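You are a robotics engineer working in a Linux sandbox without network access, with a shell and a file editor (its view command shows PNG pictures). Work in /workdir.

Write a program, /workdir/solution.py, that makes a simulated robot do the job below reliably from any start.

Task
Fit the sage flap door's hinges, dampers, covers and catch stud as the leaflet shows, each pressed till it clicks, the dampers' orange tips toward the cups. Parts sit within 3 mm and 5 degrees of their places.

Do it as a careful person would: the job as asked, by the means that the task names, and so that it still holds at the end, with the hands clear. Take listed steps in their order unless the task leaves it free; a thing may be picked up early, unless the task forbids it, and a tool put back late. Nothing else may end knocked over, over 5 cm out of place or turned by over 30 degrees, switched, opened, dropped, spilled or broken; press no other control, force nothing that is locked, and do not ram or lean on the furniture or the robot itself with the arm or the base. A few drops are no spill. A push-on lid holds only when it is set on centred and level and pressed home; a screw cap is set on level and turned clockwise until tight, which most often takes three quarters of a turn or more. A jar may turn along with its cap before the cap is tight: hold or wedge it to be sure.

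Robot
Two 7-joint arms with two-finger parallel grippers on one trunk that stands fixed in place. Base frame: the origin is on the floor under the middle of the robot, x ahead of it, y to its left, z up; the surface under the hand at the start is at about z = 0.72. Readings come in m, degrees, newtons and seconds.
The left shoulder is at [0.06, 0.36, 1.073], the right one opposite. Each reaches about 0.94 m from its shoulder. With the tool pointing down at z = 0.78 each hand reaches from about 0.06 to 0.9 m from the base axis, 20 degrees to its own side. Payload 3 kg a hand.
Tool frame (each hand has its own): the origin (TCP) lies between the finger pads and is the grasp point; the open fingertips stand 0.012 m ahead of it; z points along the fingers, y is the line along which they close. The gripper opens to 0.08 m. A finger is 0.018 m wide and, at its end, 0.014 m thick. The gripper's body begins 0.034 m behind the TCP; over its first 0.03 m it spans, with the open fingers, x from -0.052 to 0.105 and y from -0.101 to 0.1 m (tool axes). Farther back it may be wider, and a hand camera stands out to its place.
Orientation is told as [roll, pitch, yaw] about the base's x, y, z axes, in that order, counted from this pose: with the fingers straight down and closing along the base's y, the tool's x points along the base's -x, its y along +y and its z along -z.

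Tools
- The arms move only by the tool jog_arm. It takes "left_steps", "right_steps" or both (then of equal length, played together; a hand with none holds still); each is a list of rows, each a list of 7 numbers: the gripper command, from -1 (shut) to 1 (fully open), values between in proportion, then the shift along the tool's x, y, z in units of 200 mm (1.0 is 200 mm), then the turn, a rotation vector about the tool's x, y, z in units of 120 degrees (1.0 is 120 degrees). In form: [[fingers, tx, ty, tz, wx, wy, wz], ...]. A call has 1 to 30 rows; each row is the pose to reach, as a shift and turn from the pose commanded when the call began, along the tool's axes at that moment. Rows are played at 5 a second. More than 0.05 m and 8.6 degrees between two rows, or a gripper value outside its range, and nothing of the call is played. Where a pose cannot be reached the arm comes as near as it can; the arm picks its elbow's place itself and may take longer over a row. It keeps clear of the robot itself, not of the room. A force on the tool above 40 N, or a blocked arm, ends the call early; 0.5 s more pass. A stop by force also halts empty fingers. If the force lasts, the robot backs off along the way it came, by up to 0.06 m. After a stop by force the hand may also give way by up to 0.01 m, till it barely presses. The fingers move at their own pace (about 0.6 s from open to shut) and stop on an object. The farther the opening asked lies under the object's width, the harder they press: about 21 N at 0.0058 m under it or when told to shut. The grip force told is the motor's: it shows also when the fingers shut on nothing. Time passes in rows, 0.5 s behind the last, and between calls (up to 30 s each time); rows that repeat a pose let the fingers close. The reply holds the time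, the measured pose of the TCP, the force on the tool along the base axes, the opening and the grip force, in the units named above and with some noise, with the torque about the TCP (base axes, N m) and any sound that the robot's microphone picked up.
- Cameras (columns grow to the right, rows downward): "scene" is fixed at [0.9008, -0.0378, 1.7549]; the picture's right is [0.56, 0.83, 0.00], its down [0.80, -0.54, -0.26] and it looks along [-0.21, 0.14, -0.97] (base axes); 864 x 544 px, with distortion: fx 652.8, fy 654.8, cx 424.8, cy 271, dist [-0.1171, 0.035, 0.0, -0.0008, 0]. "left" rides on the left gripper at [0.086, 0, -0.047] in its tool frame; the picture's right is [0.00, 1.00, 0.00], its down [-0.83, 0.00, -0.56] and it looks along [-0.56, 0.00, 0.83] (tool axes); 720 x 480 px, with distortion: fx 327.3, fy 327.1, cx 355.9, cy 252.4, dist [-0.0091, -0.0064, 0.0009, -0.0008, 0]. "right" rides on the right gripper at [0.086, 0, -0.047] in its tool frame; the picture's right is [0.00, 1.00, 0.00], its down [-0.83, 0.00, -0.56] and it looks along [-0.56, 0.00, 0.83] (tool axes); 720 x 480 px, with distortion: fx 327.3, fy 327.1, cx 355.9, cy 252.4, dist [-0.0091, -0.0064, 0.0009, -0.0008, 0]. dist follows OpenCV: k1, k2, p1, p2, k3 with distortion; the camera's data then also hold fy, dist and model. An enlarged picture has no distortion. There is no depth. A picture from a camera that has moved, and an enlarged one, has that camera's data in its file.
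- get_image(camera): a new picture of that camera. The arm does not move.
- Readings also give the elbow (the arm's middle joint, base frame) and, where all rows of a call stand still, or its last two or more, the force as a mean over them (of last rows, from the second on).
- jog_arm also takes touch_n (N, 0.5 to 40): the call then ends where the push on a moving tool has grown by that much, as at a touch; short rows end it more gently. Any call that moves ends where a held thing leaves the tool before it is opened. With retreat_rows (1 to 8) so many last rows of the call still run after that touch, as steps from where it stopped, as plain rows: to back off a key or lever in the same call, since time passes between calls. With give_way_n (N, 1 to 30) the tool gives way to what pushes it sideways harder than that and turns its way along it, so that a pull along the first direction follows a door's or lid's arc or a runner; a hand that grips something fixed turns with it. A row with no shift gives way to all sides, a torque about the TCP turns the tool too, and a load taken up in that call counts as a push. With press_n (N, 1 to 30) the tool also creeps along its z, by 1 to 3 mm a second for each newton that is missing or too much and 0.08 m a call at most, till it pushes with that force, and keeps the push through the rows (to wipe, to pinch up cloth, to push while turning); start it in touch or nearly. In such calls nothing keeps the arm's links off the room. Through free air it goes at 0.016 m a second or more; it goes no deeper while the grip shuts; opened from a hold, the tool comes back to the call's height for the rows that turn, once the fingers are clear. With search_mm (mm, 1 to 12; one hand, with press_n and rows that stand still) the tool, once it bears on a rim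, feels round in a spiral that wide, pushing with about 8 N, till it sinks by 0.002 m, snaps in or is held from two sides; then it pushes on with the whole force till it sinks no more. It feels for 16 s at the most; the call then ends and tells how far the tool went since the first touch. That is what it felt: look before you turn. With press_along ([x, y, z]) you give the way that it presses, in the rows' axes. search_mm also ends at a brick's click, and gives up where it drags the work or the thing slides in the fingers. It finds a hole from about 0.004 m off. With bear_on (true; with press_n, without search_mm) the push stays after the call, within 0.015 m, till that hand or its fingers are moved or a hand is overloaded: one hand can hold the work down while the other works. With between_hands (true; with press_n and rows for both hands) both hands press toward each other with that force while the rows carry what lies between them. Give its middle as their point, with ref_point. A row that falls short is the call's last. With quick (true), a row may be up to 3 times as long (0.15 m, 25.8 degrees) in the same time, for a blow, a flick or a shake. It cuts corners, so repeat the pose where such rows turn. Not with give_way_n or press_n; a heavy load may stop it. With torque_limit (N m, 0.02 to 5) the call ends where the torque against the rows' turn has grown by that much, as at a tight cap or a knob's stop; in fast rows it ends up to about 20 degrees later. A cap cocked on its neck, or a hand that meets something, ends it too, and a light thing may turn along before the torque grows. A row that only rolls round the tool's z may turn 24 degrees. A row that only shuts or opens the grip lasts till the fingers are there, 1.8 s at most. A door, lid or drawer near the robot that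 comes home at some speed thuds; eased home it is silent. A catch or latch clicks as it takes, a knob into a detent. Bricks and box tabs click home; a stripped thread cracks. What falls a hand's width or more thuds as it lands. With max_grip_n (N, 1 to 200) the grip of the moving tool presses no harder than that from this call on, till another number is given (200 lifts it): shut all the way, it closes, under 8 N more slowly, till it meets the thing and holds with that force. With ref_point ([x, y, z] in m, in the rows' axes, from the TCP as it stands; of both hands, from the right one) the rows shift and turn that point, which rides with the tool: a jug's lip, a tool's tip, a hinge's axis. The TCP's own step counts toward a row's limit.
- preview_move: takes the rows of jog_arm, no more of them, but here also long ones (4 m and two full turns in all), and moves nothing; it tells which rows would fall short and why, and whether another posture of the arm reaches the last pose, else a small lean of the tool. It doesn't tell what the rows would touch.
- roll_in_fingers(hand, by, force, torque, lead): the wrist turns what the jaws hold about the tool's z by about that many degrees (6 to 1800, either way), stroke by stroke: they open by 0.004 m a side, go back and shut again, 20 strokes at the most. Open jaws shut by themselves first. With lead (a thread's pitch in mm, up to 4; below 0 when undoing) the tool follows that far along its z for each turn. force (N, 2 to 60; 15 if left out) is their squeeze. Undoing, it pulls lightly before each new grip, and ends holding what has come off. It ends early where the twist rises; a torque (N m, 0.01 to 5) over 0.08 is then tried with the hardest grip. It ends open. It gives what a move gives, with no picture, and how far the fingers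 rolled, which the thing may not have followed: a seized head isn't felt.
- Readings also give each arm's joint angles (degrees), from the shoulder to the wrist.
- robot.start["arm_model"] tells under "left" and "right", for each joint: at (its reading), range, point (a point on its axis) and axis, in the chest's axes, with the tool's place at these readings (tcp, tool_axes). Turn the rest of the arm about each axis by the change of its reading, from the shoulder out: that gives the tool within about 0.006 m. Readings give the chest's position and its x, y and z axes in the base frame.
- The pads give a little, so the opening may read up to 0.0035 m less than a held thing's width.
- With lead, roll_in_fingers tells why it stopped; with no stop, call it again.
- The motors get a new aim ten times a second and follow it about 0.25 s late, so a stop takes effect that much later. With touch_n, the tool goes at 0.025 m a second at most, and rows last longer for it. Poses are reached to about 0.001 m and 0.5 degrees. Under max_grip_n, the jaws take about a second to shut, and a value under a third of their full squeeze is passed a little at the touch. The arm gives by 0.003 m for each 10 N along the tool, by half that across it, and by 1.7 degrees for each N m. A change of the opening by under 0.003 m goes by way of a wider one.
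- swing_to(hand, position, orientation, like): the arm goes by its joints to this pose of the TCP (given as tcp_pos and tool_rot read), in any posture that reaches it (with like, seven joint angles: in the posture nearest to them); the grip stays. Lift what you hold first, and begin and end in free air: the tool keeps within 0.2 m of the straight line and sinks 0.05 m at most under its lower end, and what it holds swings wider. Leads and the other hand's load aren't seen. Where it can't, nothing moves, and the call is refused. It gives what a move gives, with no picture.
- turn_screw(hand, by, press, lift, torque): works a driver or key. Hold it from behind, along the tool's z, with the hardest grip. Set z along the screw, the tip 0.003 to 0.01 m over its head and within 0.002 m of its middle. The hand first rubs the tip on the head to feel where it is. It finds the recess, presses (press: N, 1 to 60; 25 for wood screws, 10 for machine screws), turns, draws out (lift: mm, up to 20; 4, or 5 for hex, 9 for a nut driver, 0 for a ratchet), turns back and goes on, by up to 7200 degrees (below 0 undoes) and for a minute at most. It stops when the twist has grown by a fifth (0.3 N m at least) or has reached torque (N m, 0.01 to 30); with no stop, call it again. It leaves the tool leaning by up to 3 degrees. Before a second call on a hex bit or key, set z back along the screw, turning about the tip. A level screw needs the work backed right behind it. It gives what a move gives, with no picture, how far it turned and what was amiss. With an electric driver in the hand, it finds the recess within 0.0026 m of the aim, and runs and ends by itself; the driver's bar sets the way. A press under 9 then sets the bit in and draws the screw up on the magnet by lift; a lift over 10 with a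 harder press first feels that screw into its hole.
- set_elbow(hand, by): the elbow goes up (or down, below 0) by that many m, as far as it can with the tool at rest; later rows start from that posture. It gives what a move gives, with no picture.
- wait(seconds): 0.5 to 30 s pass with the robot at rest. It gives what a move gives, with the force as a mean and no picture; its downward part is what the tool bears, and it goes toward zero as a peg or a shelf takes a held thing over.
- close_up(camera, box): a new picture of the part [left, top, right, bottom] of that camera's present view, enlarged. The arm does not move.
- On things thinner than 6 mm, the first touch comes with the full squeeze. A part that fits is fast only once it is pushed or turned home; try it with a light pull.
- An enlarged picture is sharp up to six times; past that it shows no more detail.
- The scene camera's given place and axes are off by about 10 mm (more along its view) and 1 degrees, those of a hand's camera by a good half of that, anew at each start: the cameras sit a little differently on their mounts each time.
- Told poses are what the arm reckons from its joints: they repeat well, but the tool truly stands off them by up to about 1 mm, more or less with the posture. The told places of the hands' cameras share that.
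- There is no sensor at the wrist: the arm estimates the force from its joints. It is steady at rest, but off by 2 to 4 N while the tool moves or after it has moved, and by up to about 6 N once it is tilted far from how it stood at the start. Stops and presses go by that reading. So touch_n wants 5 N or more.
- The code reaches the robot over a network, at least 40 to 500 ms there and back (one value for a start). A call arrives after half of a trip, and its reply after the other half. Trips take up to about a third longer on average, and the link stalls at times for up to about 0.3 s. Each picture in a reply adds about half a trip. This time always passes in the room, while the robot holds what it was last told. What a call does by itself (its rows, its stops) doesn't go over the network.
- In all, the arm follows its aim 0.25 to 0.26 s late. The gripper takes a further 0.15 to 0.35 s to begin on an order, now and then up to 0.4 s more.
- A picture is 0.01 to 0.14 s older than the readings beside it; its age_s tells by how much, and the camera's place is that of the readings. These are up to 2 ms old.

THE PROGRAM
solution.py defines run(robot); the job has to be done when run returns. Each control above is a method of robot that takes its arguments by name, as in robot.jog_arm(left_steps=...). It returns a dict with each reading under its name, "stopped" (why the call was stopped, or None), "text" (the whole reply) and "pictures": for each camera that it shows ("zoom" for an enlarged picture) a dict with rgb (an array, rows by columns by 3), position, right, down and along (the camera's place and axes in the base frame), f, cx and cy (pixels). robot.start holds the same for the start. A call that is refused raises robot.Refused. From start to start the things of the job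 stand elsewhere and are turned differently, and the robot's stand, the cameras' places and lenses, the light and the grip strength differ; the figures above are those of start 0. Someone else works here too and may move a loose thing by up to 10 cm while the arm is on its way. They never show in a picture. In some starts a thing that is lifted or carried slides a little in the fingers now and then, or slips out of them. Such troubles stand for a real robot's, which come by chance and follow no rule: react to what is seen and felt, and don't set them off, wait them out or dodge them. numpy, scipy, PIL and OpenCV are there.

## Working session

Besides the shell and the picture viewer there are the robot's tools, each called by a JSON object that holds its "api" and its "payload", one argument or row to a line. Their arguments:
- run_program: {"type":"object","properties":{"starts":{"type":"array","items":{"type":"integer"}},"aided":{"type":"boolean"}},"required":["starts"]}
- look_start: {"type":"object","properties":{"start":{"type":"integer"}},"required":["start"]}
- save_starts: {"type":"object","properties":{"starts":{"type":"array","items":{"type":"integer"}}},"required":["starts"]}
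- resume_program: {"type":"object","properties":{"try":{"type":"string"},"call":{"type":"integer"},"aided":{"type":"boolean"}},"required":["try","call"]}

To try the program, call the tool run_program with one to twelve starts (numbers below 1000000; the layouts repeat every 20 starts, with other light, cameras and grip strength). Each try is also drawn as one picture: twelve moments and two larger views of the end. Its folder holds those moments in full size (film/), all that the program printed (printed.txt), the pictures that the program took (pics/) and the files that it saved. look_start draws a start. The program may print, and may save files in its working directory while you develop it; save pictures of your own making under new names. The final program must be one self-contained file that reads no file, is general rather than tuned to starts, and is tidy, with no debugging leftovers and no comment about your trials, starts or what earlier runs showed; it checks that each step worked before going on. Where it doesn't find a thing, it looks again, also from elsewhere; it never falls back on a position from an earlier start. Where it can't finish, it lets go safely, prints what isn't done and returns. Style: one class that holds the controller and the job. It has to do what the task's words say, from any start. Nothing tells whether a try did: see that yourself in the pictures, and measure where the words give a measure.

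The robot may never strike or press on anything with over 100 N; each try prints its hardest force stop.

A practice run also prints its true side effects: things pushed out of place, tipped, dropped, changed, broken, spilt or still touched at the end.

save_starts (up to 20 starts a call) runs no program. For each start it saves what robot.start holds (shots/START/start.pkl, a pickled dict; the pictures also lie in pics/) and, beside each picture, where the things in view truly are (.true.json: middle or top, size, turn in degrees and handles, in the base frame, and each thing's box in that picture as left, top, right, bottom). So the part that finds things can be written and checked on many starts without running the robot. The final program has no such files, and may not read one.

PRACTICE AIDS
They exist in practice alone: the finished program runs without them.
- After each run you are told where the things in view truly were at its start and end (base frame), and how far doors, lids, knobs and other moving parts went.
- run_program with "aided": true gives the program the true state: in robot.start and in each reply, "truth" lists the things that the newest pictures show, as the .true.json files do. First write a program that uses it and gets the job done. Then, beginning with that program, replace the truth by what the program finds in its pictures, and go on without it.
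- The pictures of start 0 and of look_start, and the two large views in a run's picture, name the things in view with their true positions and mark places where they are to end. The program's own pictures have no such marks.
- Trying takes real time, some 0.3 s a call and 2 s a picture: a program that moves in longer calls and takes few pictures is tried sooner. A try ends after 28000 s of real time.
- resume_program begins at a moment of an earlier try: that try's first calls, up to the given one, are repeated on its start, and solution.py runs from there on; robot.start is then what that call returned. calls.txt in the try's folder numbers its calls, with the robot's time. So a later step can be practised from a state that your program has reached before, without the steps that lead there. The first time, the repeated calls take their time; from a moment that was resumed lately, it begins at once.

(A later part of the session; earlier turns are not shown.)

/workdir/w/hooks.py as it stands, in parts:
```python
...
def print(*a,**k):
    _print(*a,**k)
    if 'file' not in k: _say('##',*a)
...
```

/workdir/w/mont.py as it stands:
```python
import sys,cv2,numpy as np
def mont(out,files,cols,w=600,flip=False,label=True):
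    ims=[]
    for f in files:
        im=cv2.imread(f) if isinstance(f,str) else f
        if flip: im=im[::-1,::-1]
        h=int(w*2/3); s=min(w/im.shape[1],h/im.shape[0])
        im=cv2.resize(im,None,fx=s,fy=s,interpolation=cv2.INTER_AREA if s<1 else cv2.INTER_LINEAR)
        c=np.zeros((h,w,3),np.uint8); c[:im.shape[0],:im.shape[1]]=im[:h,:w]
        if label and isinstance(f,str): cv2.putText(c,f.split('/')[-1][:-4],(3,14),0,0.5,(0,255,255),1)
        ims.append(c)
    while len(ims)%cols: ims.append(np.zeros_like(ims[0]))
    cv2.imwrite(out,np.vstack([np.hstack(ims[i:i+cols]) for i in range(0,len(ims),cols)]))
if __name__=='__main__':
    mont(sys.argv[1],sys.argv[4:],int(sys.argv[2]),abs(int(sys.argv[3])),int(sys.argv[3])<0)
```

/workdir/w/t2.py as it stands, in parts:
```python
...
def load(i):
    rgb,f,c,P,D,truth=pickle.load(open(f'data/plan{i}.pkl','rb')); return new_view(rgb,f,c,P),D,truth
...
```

```bash
cd /workdir; cat src/f_job.py w/hooks.py; cat w/ed.py w/lg.sh
```

```text
# ---------------------------------------------------------------- the controller and the job

def require(condition, trouble):
    if not condition:
        raise RuntimeError(trouble)


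class DoorFitter:
    """Drives the robot through the job. A step that goes wrong raises RuntimeError; the work then
    goes on from a new survey of the bench."""

    def __init__(self, robot):
        self.robot, self.readings = robot, robot.start
        self.lenses = robot.start["pictures"]
        self.mounts = {name: inverse(self.carrier(name)) @ camera_of(picture)
                       for name, picture in self.lenses.items()}
        self.corrections = {name: np.eye(4) for name in self.lenses}
        self.openings = {hand: 0.08 for hand in HANDS}
        self.clicks = 0
        self.load = self.aim = None
        self.world = SimpleNamespace(door=None, rack=None, leaflet=None, bench=None, clutter=[],
                                     loose=[], done=[], refuted=[], failures=[])

    # ------------------------------------------------------------ moving

    def tool(self, hand):
        return pose(self.readings[f"{hand}_tcp_pos"], *self.readings[f"{hand}_tool_rot"]) @ DOWN

    def width(self, hand):
        return self.readings[f"{hand}_width"]

    def push(self, hand):
        """The upward force on a hand."""
        return self.readings.get(f"{hand}_mean force", self.readings[f"{hand}_contact_force"])[2]

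    def play(self, ways, **options):
        """One call that leads the hands through their poses; tells whether it ran to its end."""
        steps = {}
        for hand, way in ways.items():
            changes = [untwist(inverse(self.tool(hand)) @ tool) for tool in way]
            steps[f"{hand}_steps"] = [[float(value) for value in (
                self.openings[hand] / 0.04 - 1, *change[:3] / 0.2, *np.degrees(change[3:]) / 120)]
                for change in changes]
        self.readings = self.robot.jog_arm(**steps, **options)
        self.clicks += any(line.startswith("heard") and "snap" in line
                           for line in self.readings["text"].splitlines())
        if self.load and self.width(self.load.hand) < self.load.width - 0.005:
            kind, self.load = self.load.part.kind, None
            raise RuntimeError(f"the {kind} slipped out of the fingers")
        return not self.readings["stopped"]

    def follow(self, ways):
        """Leads the hands along their ways through free air."""
        for first in range(0, max(map(len, ways.values())), 16):
            legs = {hand: way[first:first + 16] for hand, way in ways.items()}
            require(self.play(legs), f"a move was stopped: {self.readings['stopped']}")
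            for hand, leg in legs.items():
                if not near(self.tool(hand), leg[-1], 0.008, 1.5):
                    self.play({hand: straight(self.tool(hand), leg[-1], 0.02)[:16]})
                if not near(self.tool(hand), leg[-1], 0.008, 1.5):
                    self.world.failures.append(self.aim)
                    raise RuntimeError("a move fell short")

    def move(self, hand, goal, step=0.02):
        self.follow({hand: straight(self.tool(hand), goal, step)})

    def rise(self, hand, by):
        self.move(hand, shifted(self.tool(hand), by * UP), 0.012)

    def feel_down(self, hand, goal, force):
        """Comes down till it touches; gives the height that is left."""
        self.play({hand: straight(self.tool(hand), goal, 0.004)[:30]}, touch_n=force)
        return self.tool(hand)[2, 3] - goal[2, 3]

    def set_fingers(self, hand, opening):
        self.openings[hand] = opening
        self.play({hand: [self.tool(hand)] * 3})

    def travel(self, hand, goal):
        """Goes to the goal over all that is known to stand on the way."""
        start, points = self.tool(hand), hand_points(self.width(hand))
        level = min(0.95, max(start[2, 3], goal[2, 3]))
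        if self.world.bench is not None:
            if self.load:
                points = np.vstack([points, corners(SHAPES[self.load.part.kind], self.load.held)])
            heights = present_relief(self.world).wide
            level = max([level] + [
                tool[2, 3] + 0.012 - headroom(heights, apply(tool, points))
                for tool in swing(hand, start, goal, 0.008)])
        self.aim = hand, goal
        ends = [shifted(tool, max(0, level - tool[2, 3]) * UP) for tool in (start, goal)]
        if ends[0][2, 3] > start[2, 3] + 0.003:
            self.move(hand, ends[0])
        self.follow({hand: swing(hand, self.tool(hand), ends[1], 0.04)})
        if ends[1][2, 3] > goal[2, 3] + MM:
            self.move(hand, goal)

    def park(self, *hands):
        """Takes hands aside, out of each other's way and out of the scene camera's view."""
        for hand in hands:
            place = tool_pose((0.25, 0.72 * SIDE[hand], 1.05), 45 * SIDE[hand])
            if not near(self.tool(hand), place, 0.02, 5):
                self.travel(hand, place)

    def hover(self, hand, tool, height):
        """Brings one empty hand over a tool pose, with its fingers out of its camera's way."""
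        self.park(*set(HANDS) - {hand})
        self.openings[hand] = 0.06
        self.travel(hand, shifted(tool, height * UP))

    # ------------------------------------------------------------ looking

    def carrier(self, camera):
        return self.tool(camera) if camera in HANDS else np.eye(4)

    def zoom(self, camera, box):
        picture = self.robot.close_up(camera=camera, box=[int(v) for v in box])["pictures"]["zoom"]
        told = camera_of(picture)
        view = new_view(picture["rgb"], picture["f"], (picture["cx"], picture["cy"]),
                        told @ self.corrections[camera])
        if camera in HANDS:
            view.tool = told @ inverse(self.mounts[camera])
            view.cover.append((finger_shape(self.width(camera)), view.tool))
        return view

    def look(self, camera, points=None, margin=0.0):
        """An enlarged view of these points and a margin (m) round them, else the whole view."""
        lens = self.lenses[camera]
        whole = new_view(lens["rgb"], lens["f"], (lens["cx"], lens["cy"]),
                         self.carrier(camera) @ self.mounts[camera] @ self.corrections[camera])
        part = whole if points is None else crop(whole, points, margin)
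        corner = np.rint(whole.centre - part.centre)
        return self.zoom(camera, [*corner, *(corner + part.size)])

    def calibrate_hand(self, hand, door):
        """Finds how a hand's camera sits, from views of the door; gives the door's pose."""
        out = (door[:3, 3] - SHOULDERS[hand])[:2]
        spot = [*(SHOULDERS[hand][:2] + unit(out) * min(np.linalg.norm(out), 0.68)), DOOR_Z]
        bearing, views, seen = np.degrees(np.arctan2(out[1], out[0])), [], []
        self.corrections[hand] = np.eye(4)
        for turn, lean in ((85, 0), (0, -12), (-90, 10), (-175, 12)):
            self.hover(hand, tool_pose(spot, bearing + SIDE[hand] * turn, lean), 0.15)
            view = self.look(hand)
            mark, at = find_door_near(view, door)
            if mark > 0.4:
                views.append(view)
                seen.append(at)
        require(len(views) >= 3, f"the {hand} hand's camera doesn't find the door")
        self.corrections[hand], door = calibrated(views, seen, door, DOOR)
        require(sum(agreement(view, DOOR, door, MM) > 0.35 for view in views) >= 3,
                f"the {hand} hand's views of the door don't agree")
        return door

    def calibrate(self):
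        """Finds the door and, with its help, how each camera sits."""
        self.park(*HANDS)
        self.corrections["scene"] = np.eye(4)
        overview = self.look("scene")
        rough = find_door(overview, [])
        require(rough is not None, "the door isn't found")
        middle = ground(overview, project(overview, rough[:3, 3]), DOOR_Z)
        doors = [self.calibrate_hand(hand, pose(middle, yaw=yaw_of(rough))) for hand in HANDS]
        self.park(*HANDS)
        seen = find_door(self.look("scene", corners(DOOR, rough), 0.05), [])
        require(seen is not None and near(*doors, 0.008, 2)
                and np.linalg.norm(np.subtract(*project(overview, [seen[:3, 3], rough[:3, 3]]))) < 4,
                "the door has moved")
        self.world.door = between(*doors, 0.5)
        self.corrections["scene"] = inverse(overview.pose) @ self.world.door @ inverse(seen) @ overview.pose

    def survey(self):
        """Finds the door and all that lies round it with the scene camera."""
        world = self.world
        self.park(*HANDS)
        height, width = self.lenses["scene"]["rgb"].shape[:2]
        views = [self.zoom("scene", np.multiply([i, k, i + 1, k + 1], [width / 3, height / 3] * 2))
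                 for i in range(3) for k in range(3)]
        middle = np.r_[world.door[:2, 3], BENCH_Z]
        coarse, fine = (plan_view(views, middle, 0.56, grain) for grain in (1.4 * MM, 0.7 * MM))
        door = find_door(fine, world.done)
        require(door is not None, "the door isn't found")
        world.door = pose(ground(fine, project(fine, door[:3, 3]), DOOR_Z), yaw=yaw_of(door))
        hue = colours(coarse)
        if world.bench is None:
            world.bench = find_bench(coarse, hue, world.door)
        if world.leaflet is None:
            world.leaflet = find_leaflet(coarse, hue)
        if world.rack is None:
            world.rack = find_rack(coarse, hue, world.door, world.bench)
        world.loose, world.clutter = find_parts(fine, world)

    def sight_door(self, view, spot):
        """Measures the door round a spot, given in its frame, in a close view."""
        at = self.world.door @ spot
        mark, at = locate(view, merged(door_with(inverse(spot), self.world.done)), [at],
                          disc(0.009, 1.5 * MM), firmness((3, 3, 0.7), (0.4, 0.4, 0.7)))
        require(mark > 0.35, "the door isn't where it was")
        self.world.door = at @ inverse(spot)

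    def sight_part(self, hand, part):
        """Measures a loose part under a hand."""
        shape = SHAPES[part.kind]
        view = self.look(hand, corners(shape, part.at), 0.02)
        view.cover += fixtures(self.world) + door_with(self.world.door, self.world.done)
        mark, at = locate(view, shape, [turned(part.at, turn) for turn in (-6, 0, 6)],
                          disc(0.012, 1.5 * MM), firmness((3, 3, 1), (2, 2, 4)))
        if mark < 0.42:
            self.world.refuted.append((part.kind, part.at))
            raise RuntimeError(f"the {part.kind} isn't where it was seen")
        part.at = at

    def sight_load(self, view):
        """Measures how the held part sits in the fingers."""
        shape, at = SHAPES[self.load.part.kind], view.tool @ self.load.held
        starts = [view.tool @ pose(pitch=slip) @ self.load.held for slip in range(-18, 19, 6)]
        mark, at = locate(view, shape, starts, disc(0.009, 1.5 * MM, *view.tool[:3, [0, 2]].T),
                          firmness((3, 0.7, 3), (1.5, 5, 1.5), view.tool))
        require(mark > 0.35, f"the {self.load.part.kind} isn't seen in the fingers")
        self.load.held = inverse(view.tool) @ at
        view.cover.append((shape, at))

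    # ------------------------------------------------------------ handling parts

    def take(self, part, plan):
        """Picks a part up for the move that plan() gives; gives that move."""
        move = plan()
        for _ in range(4):
            require(move.cost < np.inf, f"there is no way to move the {part.kind}")
            hand = move.hand
            self.hover(hand, part.at @ move.grasp.tool, 0.05)
            self.sight_part(hand, part)
            move = plan()
            if (move.cost < np.inf and move.hand == hand and
                    near(self.tool(hand), shifted(part.at @ move.grasp.tool, 0.05 * UP), 0.025, 25)):
                break
        else:
            raise RuntimeError(f"no grasp of the {part.kind} holds up")
        tool = part.at @ move.grasp.tool
        self.openings[hand] = move.grasp.opening
        self.move(hand, shifted(tool, 0.035 * UP))
        require(self.feel_down(hand, tool, 8) < 0.003, f"the fingers met something at the {part.kind}")
        self.set_fingers(hand, 0)
        require(-0.0035 < self.width(hand) - move.grasp.width < 0.002, f"the {part.kind} isn't gripped")
        self.world.loose = [other for other in self.world.loose if other is not part]
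        self.load = SimpleNamespace(hand=hand, part=part, width=move.grasp.width,
                                    opening=move.grasp.opening, held=inverse(self.tool(hand)) @ part.at)
        self.rise(hand, 0.025)
        return move

    def let_go(self):
        load, self.load = self.load, None
        self.set_fingers(load.hand, load.opening)
        self.rise(load.hand, 0.04)

    def put_down(self, at):
        """Sets the held part down at that pose."""
        hand, part, tool = self.load.hand, self.load.part, at @ inverse(self.load.held)
        self.travel(hand, shifted(tool, 0.02 * UP))
        self.feel_down(hand, shifted(tool, -0.002 * UP), 6)
        part.at = at
        self.world.loose.append(part)
        self.let_go()

    def set_aside(self, part, slide=None):
        """Moves a part to a free spot on the door."""
        world = self.world
        keep_clear = np.vstack([hold.points for hold in slide.holds.values()]) if slide else ()
        move = self.take(part, lambda: spare_move(
            world, part, taking_costs(present_relief(world, part), part.kind, part.at),
            slide.goal if slide else world.door, keep_clear))
        self.put_down(move.target)

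    def line_up(self, site, seat):
        """Brings the held part right over its seat (door's frame); gives the tool's pose for when
        it is home."""
        hand, shape = self.load.hand, SHAPES[site.kind]
        for height in (0.035, 0.022, 0.022, 0.022):
            home = self.world.door @ seat @ inverse(self.load.held)
            self.travel(hand, shifted(home, height * UP))
            view = self.look(hand, np.vstack([corners(shape, self.tool(hand) @ self.load.held),
                                              apply(self.world.door @ seat, disc(0.035, 0.01))]), 0.008)
            self.sight_load(view)
            self.sight_door(view, seat)
            expected, home = home, self.world.door @ seat @ inverse(self.load.held)
            if height < 0.03 and near(expected, home, 1.5 * MM, 1.5):
                self.move(hand, shifted(home, 0.016 * UP))
                return home
        raise RuntimeError(f"the {site.kind} doesn't hold still over its seat")

    def press_home(self, home):
        """Presses the held part down till it clicks; tells whether it did."""
        hand, clicks, rest = self.load.hand, self.clicks, self.push(self.load.hand)
        self.feel_down(hand, shifted(home, -0.002 * UP), 7)
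        for force in (10, 16, 24):
            if self.clicks == clicks:
                self.play({hand: [self.tool(hand)] * 6}, press_n=force,
                          press_along=[float(-v) for v in self.tool(hand)[2, :3]])
        ease = np.clip((self.push(hand) - rest - 2) * 0.4 * MM, 0, 0.012)
        self.play({hand: [shifted(self.tool(hand), ease * UP)]})
        return self.clicks > clicks

    def fit_part(self, part, site):
        world = self.world
        move = self.take(part, lambda: fitting_move(present_relief(world, part), part.kind, part.at,
                                                    world.door @ site.seat))
        hand, seat = move.hand, inverse(world.door) @ move.target
        for _ in range(3):
            if self.press_home(self.line_up(site, seat)):
                break
            self.rise(hand, 0.025)
        else:
            raise RuntimeError(f"{site.name} doesn't click")
        self.let_go()
        shape, at = SHAPES[site.kind], world.door @ seat
        view = self.look(hand, corners(shape, at), 0.015)
        view.cover += door_with(world.door, world.done)
        mark, found = best_fit(view, shape, [at], firmness((2, 2, 2), (2, 2, 2)))
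        require(mark > 0.3 and near(at, found, 0.003, 5), f"{site.name} isn't in its place")
        world.done.append(site)

    def slide_door(self, slide):
        """Slides the door with both hands."""
        world = self.world
        self.park(*HANDS)
        for hand, hold in slide.holds.items():
            self.openings[hand] = 0.06
            self.travel(hand, shifted(world.door @ hold.tool, 0.06 * UP))
            spot = pose([*hold.tool[:2, 3], 0])
            self.sight_door(self.look(hand, apply(world.door @ spot, disc(0.06, 0.02))), spot)
            tool = world.door @ hold.tool
            self.openings[hand] = hold.opening
            self.move(hand, shifted(tool, 0.025 * UP))
            require(self.feel_down(hand, tool, 8) < 0.003, "the fingers met something at the door")
            self.set_fingers(hand, hold.closed)
        way = door_way(world.door, slide.goal)[1:] @ inverse(world.door)
        self.play({hand: way @ self.tool(hand) for hand in HANDS})
        for hand, hold in slide.holds.items():
            self.set_fingers(hand, hold.opening)
        for hand in HANDS:
            self.rise(hand, 0.05)
        world.door = slide.goal
        self.survey()

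    # ------------------------------------------------------------ the job

    def advance(self):
        """Does the next thing that the job needs."""
        world = self.world
        slide = None
        if site_strain(world.door, open_sites(world)) == np.inf:
            slide = door_move(world)
            require(slide, "the door can't be brought within reach")
        for part in world.loose:
            if (in_the_way(world, part, slide)
                    and taking_costs(present_relief(world, part), part.kind, part.at).min() < np.inf):
                return self.set_aside(part, slide)
        if slide:
            return self.slide_door(slide)
        kind = open_sites(world)[0].kind
        options = [(fitting_move(present_relief(world, part), kind, part.at, world.door @ site.seat).cost,
                    part, site)
                   for part in world.loose if part.kind == kind for site in open_sites(world, kind)]
        require(options, f"no {kind} is found")
        cost, part, site = min(options, key=lambda option: option[0])
        return self.fit_part(part, site) if cost < np.inf else self.set_aside(part)

    def recover(self):
        """Puts back what is held and gets the hands clear."""
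        if self.load:
            with contextlib.suppress(RuntimeError, self.robot.Refused):
                self.put_down(self.load.part.at)
            self.load = None
        for hand in HANDS:
            with contextlib.suppress(RuntimeError, self.robot.Refused):
                if self.tool(hand)[2, 3] < 0.85:
                    self.set_fingers(hand, min(0.08, self.width(hand) + 0.008))
                    self.rise(hand, 0.05)

    def work(self):
        for _ in range(12):
            try:
                if self.world.door is None:
                    self.calibrate()
                self.survey()
                for _ in range(30):
                    if open_sites(self.world):
                        self.advance()
            except (RuntimeError, self.robot.Refused) as trouble:
                print(f"Setback: {trouble}.")
                self.recover()
            if not open_sites(self.world):
                break
        with contextlib.suppress(RuntimeError, self.robot.Refused):
            self.park(*HANDS)
        left = ", ".join(site.name for site in open_sites(self.world))
        print(f"Not done: {left}." if left else "All parts are fitted.")


def run(robot):
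    DoorFitter(robot).work()


# ================================================================ development hooks
import pickle, time, traceback
_n=[0]; _log=open('log.txt','w'); _F=[None]
def _say(*a):
    print('%6.1f'%(_F[0].readings['time_s'] if _F[0] else 0),*a,file=_log,flush=True)
def _fmt(X): return 'None' if X is None else '[%.1f %.1f %.1f | %.1f %.1f %.1f]'%(*X[:3,3]*1e3,*Rotation.from_matrix(X[:3,:3]).as_euler('xyz',degrees=True))
def _name(shape):
    for k,v in list(SHAPES.items())+[('door',DOOR),('rack',RACK),('leaflet',LEAFLET)]:
        if v is shape: return k
    return 'site'
def _draw(v,items,name):
    im=(255*(np.ascontiguousarray(v.rgb[:,:,::-1])/255.)**0.7).astype(np.uint8)
    for sh,T in items:
        for p in edges(v,sh,T)[1]: cv2.circle(im,(int(p[0]*16),int(p[1]*16)),16,(0,255,0),-1,cv2.LINE_AA,4)
    _n[0]+=1; fn='o%03d_%s'%(_n[0],name); cv2.imwrite(fn+'.jpg',im); return fn
def _bare(v): return dict(rgb=cv2.imencode('.png',v.rgb)[1],f=v.f,centre=v.centre,pose=v.pose,cover=v.cover,tool=getattr(v,'tool',None))
_best_fit=best_fit
def best_fit(view,shape,starts,firm,*a,**k):
    m,at=_best_fit(view,shape,starts,firm,*a,**k)
    fn=_draw(view,[(shape,at)] if at is not None else [],_name(shape))
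    if hasattr(view,'tool'): pickle.dump((_bare(view),shape,starts,at),open(fn+'.pkl','wb'))
    _say('   fit',fn,'%.2f'%m,_fmt(at))
    return m,at
_find_parts=find_parts
def find_parts(view,world):
    t=time.process_time(); parts,cl=_find_parts(view,world)
    fn=_draw(view,loose_things(parts)+fixtures(world)+[(DOOR,world.door)],'survey')
    pickle.dump((_bare(view),{**vars(world),'done':[s.name for s in world.done]}),open(fn+'.pkl','wb'))
    _say('   parts',fn,'%.0fs'%(time.process_time()-t),'door',_fmt(world.door),'clutter',len(cl),*['\n          '+p.kind+_fmt(p.at) for p in parts])
    return parts,cl
def _short(a):
    if isinstance(a,np.ndarray) and a.shape==(4,4): return _fmt(a)
    if isinstance(a,SimpleNamespace): return getattr(a,'name',None) or (a.kind+_fmt(a.at) if hasattr(a,'kind') else ('goal'+_fmt(a.goal) if hasattr(a,'goal') else ('%s cost %.1f grasp %s open %.0f'%(a.hand,a.cost,_fmt(a.grasp.tool@DOWN),a.grasp.opening*1e3) if hasattr(a,'grasp') else '.')))
    if isinstance(a,float): return '%.4f'%a
    return '' if callable(a) else str(a)[:60]
def _wrap(name):
    f=getattr(DoorFitter,name)
    def g(self,*a,**k):
        _F[0]=self; _say(name,*map(_short,a),*[f'{x}={_short(y)}' for x,y in k.items()])
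        r=f(self,*a,**k)
        if name=='calibrate': _say('  corr',*[c+_fmt(x) for c,x in self.corrections.items()],'door',_fmt(self.world.door))
        if name=='sight_load': _say('   held',_fmt(self.load.held))
        if r is not None: _say('  ',name,'->',_short(r))
        return r
    setattr(DoorFitter,name,g)
for _m in vars(DoorFitter).copy():
    if not _m.startswith('_') and _m not in 'tool width push play follow move rise set_fingers travel park hover carrier zoom look advance work feel_down'.split(): _wrap(_m)
_play=DoorFitter.play
def _p(self,ways,**o):
    _F[0]=self
    try: return _play(self,ways,**o)
    finally:
        r=self.readings; extra=[x[:60 if 'as much as was asked' in x else 170] for x in r['text'].split('\n') if not x.startswith(('left','right','chest','time_s')) and x.strip()]
        for h,w in ways.items():
            d,a=gap(self.tool(h),w[-1])
            if o or extra or d>0.004 or a>1 or len(ways)>1 or (self.openings[h]==0 and len(w)==3): _say('     play',h,len(w),{k:v for k,v in o.items() if k!='press_along'},'left',np.round((self.tool(h)-w[-1])[:3,3]*1e3,1),'%.1fdeg'%a,'z %.1f'%(self.tool(h)[2,3]*1e3),'F',r.get(h+'_mean force',r[h+'_contact_force']),'w',r[h+'_width'],*extra,*(['J',r[h+'_joint angles']] if d>0.004 and not o else []))
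DoorFitter.play=_p
_print=print
def print(*a,**k):
    _print(*a,**k)
    if 'file' not in k: _say('##',*a)
def run(robot):
    t=time.time(); f=DoorFitter(robot)
    try: f.work()
    except Exception: print(traceback.format_exc()[-900:])
    print('sim %.0fs real %.0fs cpu %.0fs'%(f.readings['time_s'],time.time()-t,time.process_time()))
def sub(f,*pairs):
    f='/workdir/'+f; s=open(f).read()
    for a,b in zip(pairs[::2],pairs[1::2]):
        assert s.count(a)==1,(f,a,s.count(a)); s=s.replace(a,b)
    open(f,'w').write(s)
def cut(f,a,b,new):
    f='/workdir/'+f; s=open(f).read(); assert s.count(a)==1,(a,s.count(a)); i=s.index(a); k=s.index(b,i+1) if b else len(s)
    open(f,'w').write(s[:i]+new+s[k:])
#!/bin/bash
# lg.sh dir from_time to_time
awk -v a=$2 -v b=$3 '{ if ($1+0>0 || $1=="0.0") t=$1+0; if (t>=a && t<=b) print }' /workdir/runs/$1/log.txt | grep -v "sight_load\|sight_door\|let_go\|line_up ->\| take [a-z]*\[\|^ *[0-9.]* line_up\|press_home \[" | sed 's/stopped in row.*hand): the force on the tool changed.*/TOUCH/; s/  */ /g' | cut -c1-${4:-190}
```

View /workdir/start0/pics/000_scene.png

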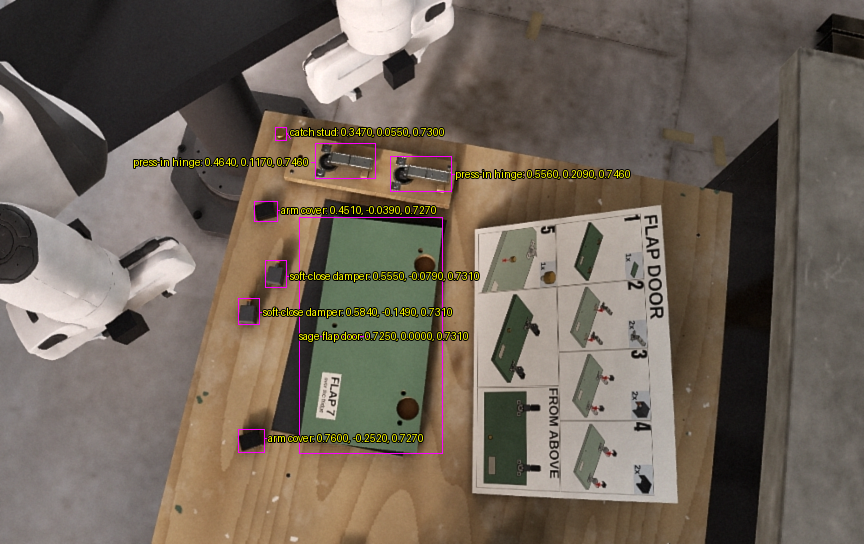

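```bash
cd /workdir; ls; ls w shots shots/6 shots/6/pics data | head -150; cat w/dev.py; cat w/t6.py; cat w/t2.py | head -40
```

```text
__pycache__
build.sh
data
old
pics
runs
shots
solution.py
src
start0
w
data:
found0.pkl
found1.pkl
found10.pkl
found11.pkl
found12.pkl
found13.pkl
found14.pkl
found15.pkl
found16.pkl
found17.pkl
found18.pkl
found19.pkl
found2.pkl
found3.pkl
found4.pkl
found5.pkl
found6.pkl
found7.pkl
found8.pkl
found9.pkl
plan0.pkl
plan1.pkl
plan10.pkl
plan11.pkl
plan12.pkl
plan13.pkl
plan14.pkl
plan15.pkl
plan16.pkl
plan17.pkl
plan18.pkl
plan19.pkl
plan2.pkl
plan3.pkl
plan4.pkl
plan5.pkl
plan6.pkl
plan7.pkl
plan8.pkl
plan9.pkl
scene0.pkl
scene1.pkl
scene10.pkl
scene11.pkl
scene12.pkl
scene13.pkl
scene14.pkl
scene15.pkl
scene16.pkl
scene17.pkl
scene18.pkl
scene19.pkl
scene2.pkl
scene3.pkl
scene4.pkl
scene5.pkl
scene6.pkl
scene7.pkl
scene8.pkl
scene9.pkl

shots:
0
1
10
11
12
13
14
15
16
17
18
19
2
3
4
5
6
7
8
9

shots/6:
pics
start.pkl

shots/6/pics:
000_left.json
000_left.png
000_left.true.json
000_right.json
000_right.png
000_right.true.json
000_scene.json
000_scene.png
000_scene.true.json

w:
a.png
b.png
c.png
cal0.py
cal0_left.npy
cal0_right.npy
core0.py
dev.py
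ed.py
geo1.py
hooks.py
lg.sh
lib0.py
m0.png
m1.png
m2.png
m3.png
m4.png
mont.py
reach.py
t1.py
t10.py
t11.py
t12.py
t2.py
t3.py
t4.py
t5.py
t6.py
t7.py
t8.py
t9.py
v1.py
v2.py
import sys,pickle,glob,json,time
sys.path.insert(0,'/workdir/w')
import numpy as np,cv2
for _f in sorted(glob.glob('/workdir/src/[a-e]_*.py')): exec(compile(open(_f).read(),_f,'exec'))
from mont import mont
np.set_printoptions(precision=2,suppress=True,linewidth=170)
def V(p,corr=np.eye(4),cover=()): return new_view(p['rgb'],p['f'],(p['cx'],p['cy']),camera_of(p)@corr,cover)
def draw(v,items,k=1,gamma=0.7):
    im=np.ascontiguousarray(v.rgb[:,:,::-1])
    im=(255*(im/255.)**gamma).astype(np.uint8)
    for sh,T in items:
        _,px,n=edges(v,sh,T)
        for p in px: cv2.circle(im,(int(p[0]*16),int(p[1]*16)),int(16*k),(0,255,0),-1,cv2.LINE_AA,4)
    return im
def fmt(X): return str(np.round(X[:3,3]*1e3,1))+str(np.round(Rotation.from_matrix(X[:3,:3]).as_euler('xyz',degrees=True),1))
def unbare(d):
    v=new_view(cv2.imdecode(d['rgb'],1),d['f'],d['centre'],d['pose'],d['cover']); v.tool=d['tool']; return v
def survey_of(f):
    d,w=pickle.load(open(f,'rb')); w=SimpleNamespace(**w); w.done=[s for s in SITES if s.name in w.done]; w.failures=[]; return unbare(d),w
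from t2 import *
import copy
def world(i):
    w,found=pickle.load(open(f'data/found{i}.pkl','rb')); pl,D,truth=load(i); w.done=[]; w.failures=[]; w.loose=[]
    for x in truth[1:8]:
        k=[k for k in SHAPES if k in x['name']][0]; c=corners(SHAPES[k],np.eye(4)); c=(c.min(0)+c.max(0))/2
        at=pose(roll=(-x['tilt'] if k=='hinge' or x['tilt']>90 else 0),yaw=x['yaw']); at[:3,3]=np.array(x['centre'])-at[:3,:3]@c
        if k=='stud': at=pose(at[:3,3]*[1,1,0]+[0,0,.730])
        w.loose.append(SimpleNamespace(kind=k,at=at))
    return w,pl
def lean(g): return round(tilt_of(g.tool@DOWN))
ims=[]
for i in [int(a) for a in sys.argv[1:]] or range(20):
    t0=time.time(); w,pl=world(i); o=[]; slide=None; D0=w.door; P0=[(SHAPES[p.kind],p.at) for p in w.loose]
    s=float(site_strain(w.door,SITES)); o.append('%.1f'%s)
    if s==np.inf:
        slide=door_move(w)
        if slide is None: print(i,'NO SLIDE'); continue
        d=inverse(w.door)@slide.goal; o.append('slide(%d,%d,%d)'%(d[0,3]*1e3,d[1,3]*1e3,yaw_of(d))+str({h[0]:tuple(int(v) for v in g.tool[:2,3]*1e3) for h,g in slide.holds.items()}).replace(' ',''))
    goal=slide.goal if slide else w.door
    keep=np.vstack([apply(h.tool,hand_points(h.opening)) for h in slide.holds.values()]) if slide else ()
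    def aside(p,sites):
        m=spare_move(w,p,taking_costs(present_relief(w,p),p.kind,p.at),goal,keep)
        if m.cost==np.inf: o.append('FAIL-aside-'+p.kind); return False
        o.append('aside-%s%s%s'%(p.kind[0],m.hand[0].upper(),'' if m.grasp.fits else '*')); p.at=m.target; return True
    for p in w.loose:
        if in_the_way(w,p,slide): aside(p,open_sites(w,p.kind))
    if slide:
        for p in w.loose:
            if on_door(w,p): p.at=goal@inverse(w.door)@p.at
        im=draw(pl,[(DOOR,goal)]+[(SHAPES[p.kind],p.at) for p in w.loose],1.5)
        for h in slide.holds.values():
            for q in project(pl,apply(goal@h.tool,hand_points(h.opening))): cv2.circle(im,tuple(q.astype(int)),1,(0,0,255),-1)
        ims.append(cv2.resize(im[350:1350,250:1250],(480,480),interpolation=cv2.INTER_AREA)); w.door=goal; keep=()
    for site in SITES:
        for k in range(3):
            c=[(fitting_move(present_relief(w,p),p.kind,p.at,w.door@s.seat),p,s) for p in w.loose if p.kind==site.kind for s in open_sites(w,site.kind)]
            m,p,s=min(c,key=lambda e:e[0].cost)
            if m.cost<np.inf or not aside(p,[s]): break
        w.loose=[q for q in w.loose if q is not p]; w.done.append(s)
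        o.append('%s%s%s%d:%.1f'%(s.name[0],s.name[-1],m.hand[0].upper(),lean(m.grasp),m.cost) if m.cost<np.inf else 'FAIL-'+s.name)
    print(i,*o,'%.0fs'%(time.time()-t0),flush=True)
if ims:
    ims+=[0*ims[0]]*(-len(ims)%4); cv2.imwrite('w/a.png',np.vstack([np.hstack(ims[k:k+4]) for k in range(0,len(ims),4)]))
from dev import *
def load(i):
    rgb,f,c,P,D,truth=pickle.load(open(f'data/plan{i}.pkl','rb')); return new_view(rgb,f,c,P),D,truth
if __name__=='__main__':
  ims=[]
  for i in range(20):
    t0=time.time(); pl,D,truth=load(i); pl=plan_view([pl],np.r_[D[:2,3],BENCH_Z],0.56,0.0014); hue=colours(pl)
    b=find_bench(pl,hue,D); Lf=find_leaflet(pl,hue); m,R=find_rack(pl,hue,D,b)
    H=[pose(x['centre'],yaw=x['yaw']) for x in truth if 'hinge' in x['name'] and x['centre'][2]==0.746 and x['tilt']==0]
    print(i,len(b),Lf is not None and round(agreement(pl,LEAFLET,Lf,.0028),2),'rack %.2f'%m,fmt(R),[np.round((inverse(R)@h)[:2,3]*1e3) for h in H],'%.1fs'%(time.time()-t0))
    im=draw(pl,[(RACK,R)]+[(LEAFLET,Lf)]*(Lf is not None),1.5); cv2.polylines(im,[np.int32(project(pl,np.c_[b,0*b[:,0]+BENCH_Z]))],True,(0,0,255),2)
    ims.append(cv2.resize(im,(390,390),interpolation=cv2.INTER_AREA))
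  cv2.imwrite('w/a.png',np.vstack([np.hstack(ims[k:k+5]) for k in range(0,len(ims),5)]))
```

```bash
cd /workdir; python3 - <<'E'
import json
for i in range(20):
    t=json.load(open(f'shots/{i}/pics/000_scene.true.json'))
    L=t if isinstance(t,list) else t.get('things',t)
    for x in L:
        if 'stud' in x['name']: print(i,{k:v for k,v in x.items() if k!='name'})
E
ls runs | tail -15; ls runs/013_start29 | head -20; cat runs/013_start29/printed.txt
```

```text
0 {'centre': [0.347, 0.055, 0.73], 'size': [0.018, 0.018, 0.02], 'yaw': -108.0, 'tilt': 0, 'foot_top_z': [0.72, 0.74], 'box': [275, 127, 286, 140]}
1 {'centre': [0.25, 0.064, 0.73], 'size': [0.018, 0.018, 0.02], 'yaw': 59.0, 'tilt': 0, 'foot_top_z': [0.72, 0.74], 'box': [412, 396, 420, 404]}
2 {'centre': [0.54, -0.075, 0.73], 'size': [0.018, 0.018, 0.02], 'yaw': -161.0, 'tilt': 0, 'foot_top_z': [0.72, 0.74], 'box': [422, 344, 432, 353]}
3 {'centre': [0.522, -0.159, 0.73], 'size': [0.018, 0.018, 0.02], 'yaw': 15.0, 'tilt': 0, 'foot_top_z': [0.72, 0.74], 'box': [296, 362, 307, 371]}
4 {'centre': [0.473, -0.092, 0.73], 'size': [0.018, 0.018, 0.02], 'yaw': 7.0, 'tilt': 0, 'foot_top_z': [0.72, 0.74], 'box': [376, 368, 386, 377]}
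5 {'centre': [0.426, 0.237, 0.73], 'size': [0.018, 0.018, 0.02], 'yaw': 158.0, 'tilt': 0, 'foot_top_z': [0.72, 0.74], 'box': [341, 207, 351, 218]}
6 {'centre': [0.266, 0.037, 0.73], 'size': [0.018, 0.018, 0.02], 'yaw': -80.0, 'tilt': 180, 'foot_top_z': [0.72, 0.74], 'box': [292, 171, 301, 179]}
7 {'centre': [0.522, 0.023, 0.73], 'size': [0.018, 0.018, 0.02], 'yaw': -81.0, 'tilt': 0, 'foot_top_z': [0.72, 0.74], 'box': [299, 313, 309, 324]}
8 {'centre': [0.576, 0.424, 0.73], 'size': [0.018, 0.018, 0.02], 'yaw': -126.0, 'tilt': 0, 'foot_top_z': [0.72, 0.74], 'box': [468, 199, 479, 210]}
9 {'centre': [0.374, -0.199, 0.73], 'size': [0.018, 0.018, 0.02], 'yaw': -104.0, 'tilt': 0, 'foot_top_z': [0.72, 0.74], 'box': [314, 270, 322, 278]}
10 {'centre': [0.457, -0.13, 0.73], 'size': [0.018, 0.018, 0.02], 'yaw': -160.0, 'tilt': 0, 'foot_top_z': [0.72, 0.74], 'box': [271, 261, 280, 271]}
11 {'centre': [0.398, 0.022, 0.73], 'size': [0.018, 0.018, 0.02], 'yaw': 87.0, 'tilt': 0, 'foot_top_z': [0.72, 0.74], 'box': [277, 256, 287, 267]}
12 {'centre': [0.45, 0.207, 0.732], 'size': [0.018, 0.018, 0.02], 'yaw': -157.0, 'tilt': 0, 'foot_top_z': [0.722, 0.742], 'box': [396, 238, 406, 249]}
13 {'centre': [0.425, 0.104, 0.73], 'size': [0.018, 0.018, 0.02], 'yaw': 14.0, 'tilt': 0, 'foot_top_z': [0.72, 0.74], 'box': [304, 260, 314, 270]}
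14 {'centre': [0.534, -0.112, 0.73], 'size': [0.018, 0.018, 0.02], 'yaw': 131.0, 'tilt': 0, 'foot_top_z': [0.72, 0.74], 'box': [305, 291, 313, 299]}
15 {'centre': [0.28, 0.06, 0.73], 'size': [0.018, 0.018, 0.02], 'yaw': -75.0, 'tilt': 0, 'foot_top_z': [0.72, 0.74], 'box': [242, 244, 252, 254]}
16 {'centre': [0.603, -0.225, 0.73], 'size': [0.018, 0.018, 0.02], 'yaw': -57.0, 'tilt': 0, 'foot_top_z': [0.72, 0.74], 'box': [476, 187, 485, 197]}
17 {'centre': [0.313, 0.21, 0.73], 'size': [0.018, 0.018, 0.02], 'yaw': 140.0, 'tilt': 0, 'foot_top_z': [0.72, 0.74], 'box': [372, 134, 381, 144]}
18 {'centre': [0.623, 0.262, 0.732], 'size': [0.018, 0.018, 0.02], 'yaw': -60.0, 'tilt': 0, 'foot_top_z': [0.722, 0.742], 'box': [492, 258, 500, 266]}
19 {'centre': [0.458, -0.024, 0.73], 'size': [0.018, 0.018, 0.02], 'yaw': -151.0, 'tilt': 0, 'foot_top_z': [0.72, 0.74], 'box': [259, 262, 271, 274]}
011_start18
011_start19
012_start1
013_start20
013_start21
013_start22
013_start23
013_start24
013_start25
013_start27
013_start28
013_start29
013_start30
013_start31
013_start32
calls.txt
film
film.png
log.txt
o001_site.jpg
o002_door.jpg
o002_door.pkl
o003_door.jpg
o003_door.pkl
o004_door.jpg
o004_door.pkl
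o005_door.jpg
o005_door.pkl
o006_door.jpg
o006_door.pkl
o007_door.jpg
o007_door.pkl
o008_door.jpg
o008_door.pkl
o009_door.jpg
Setback: the cover doesn't hold still over its seat.
Setback: the cover doesn't hold still over its seat.
All parts are fitted.
sim 595s real 851s cpu 78s
```

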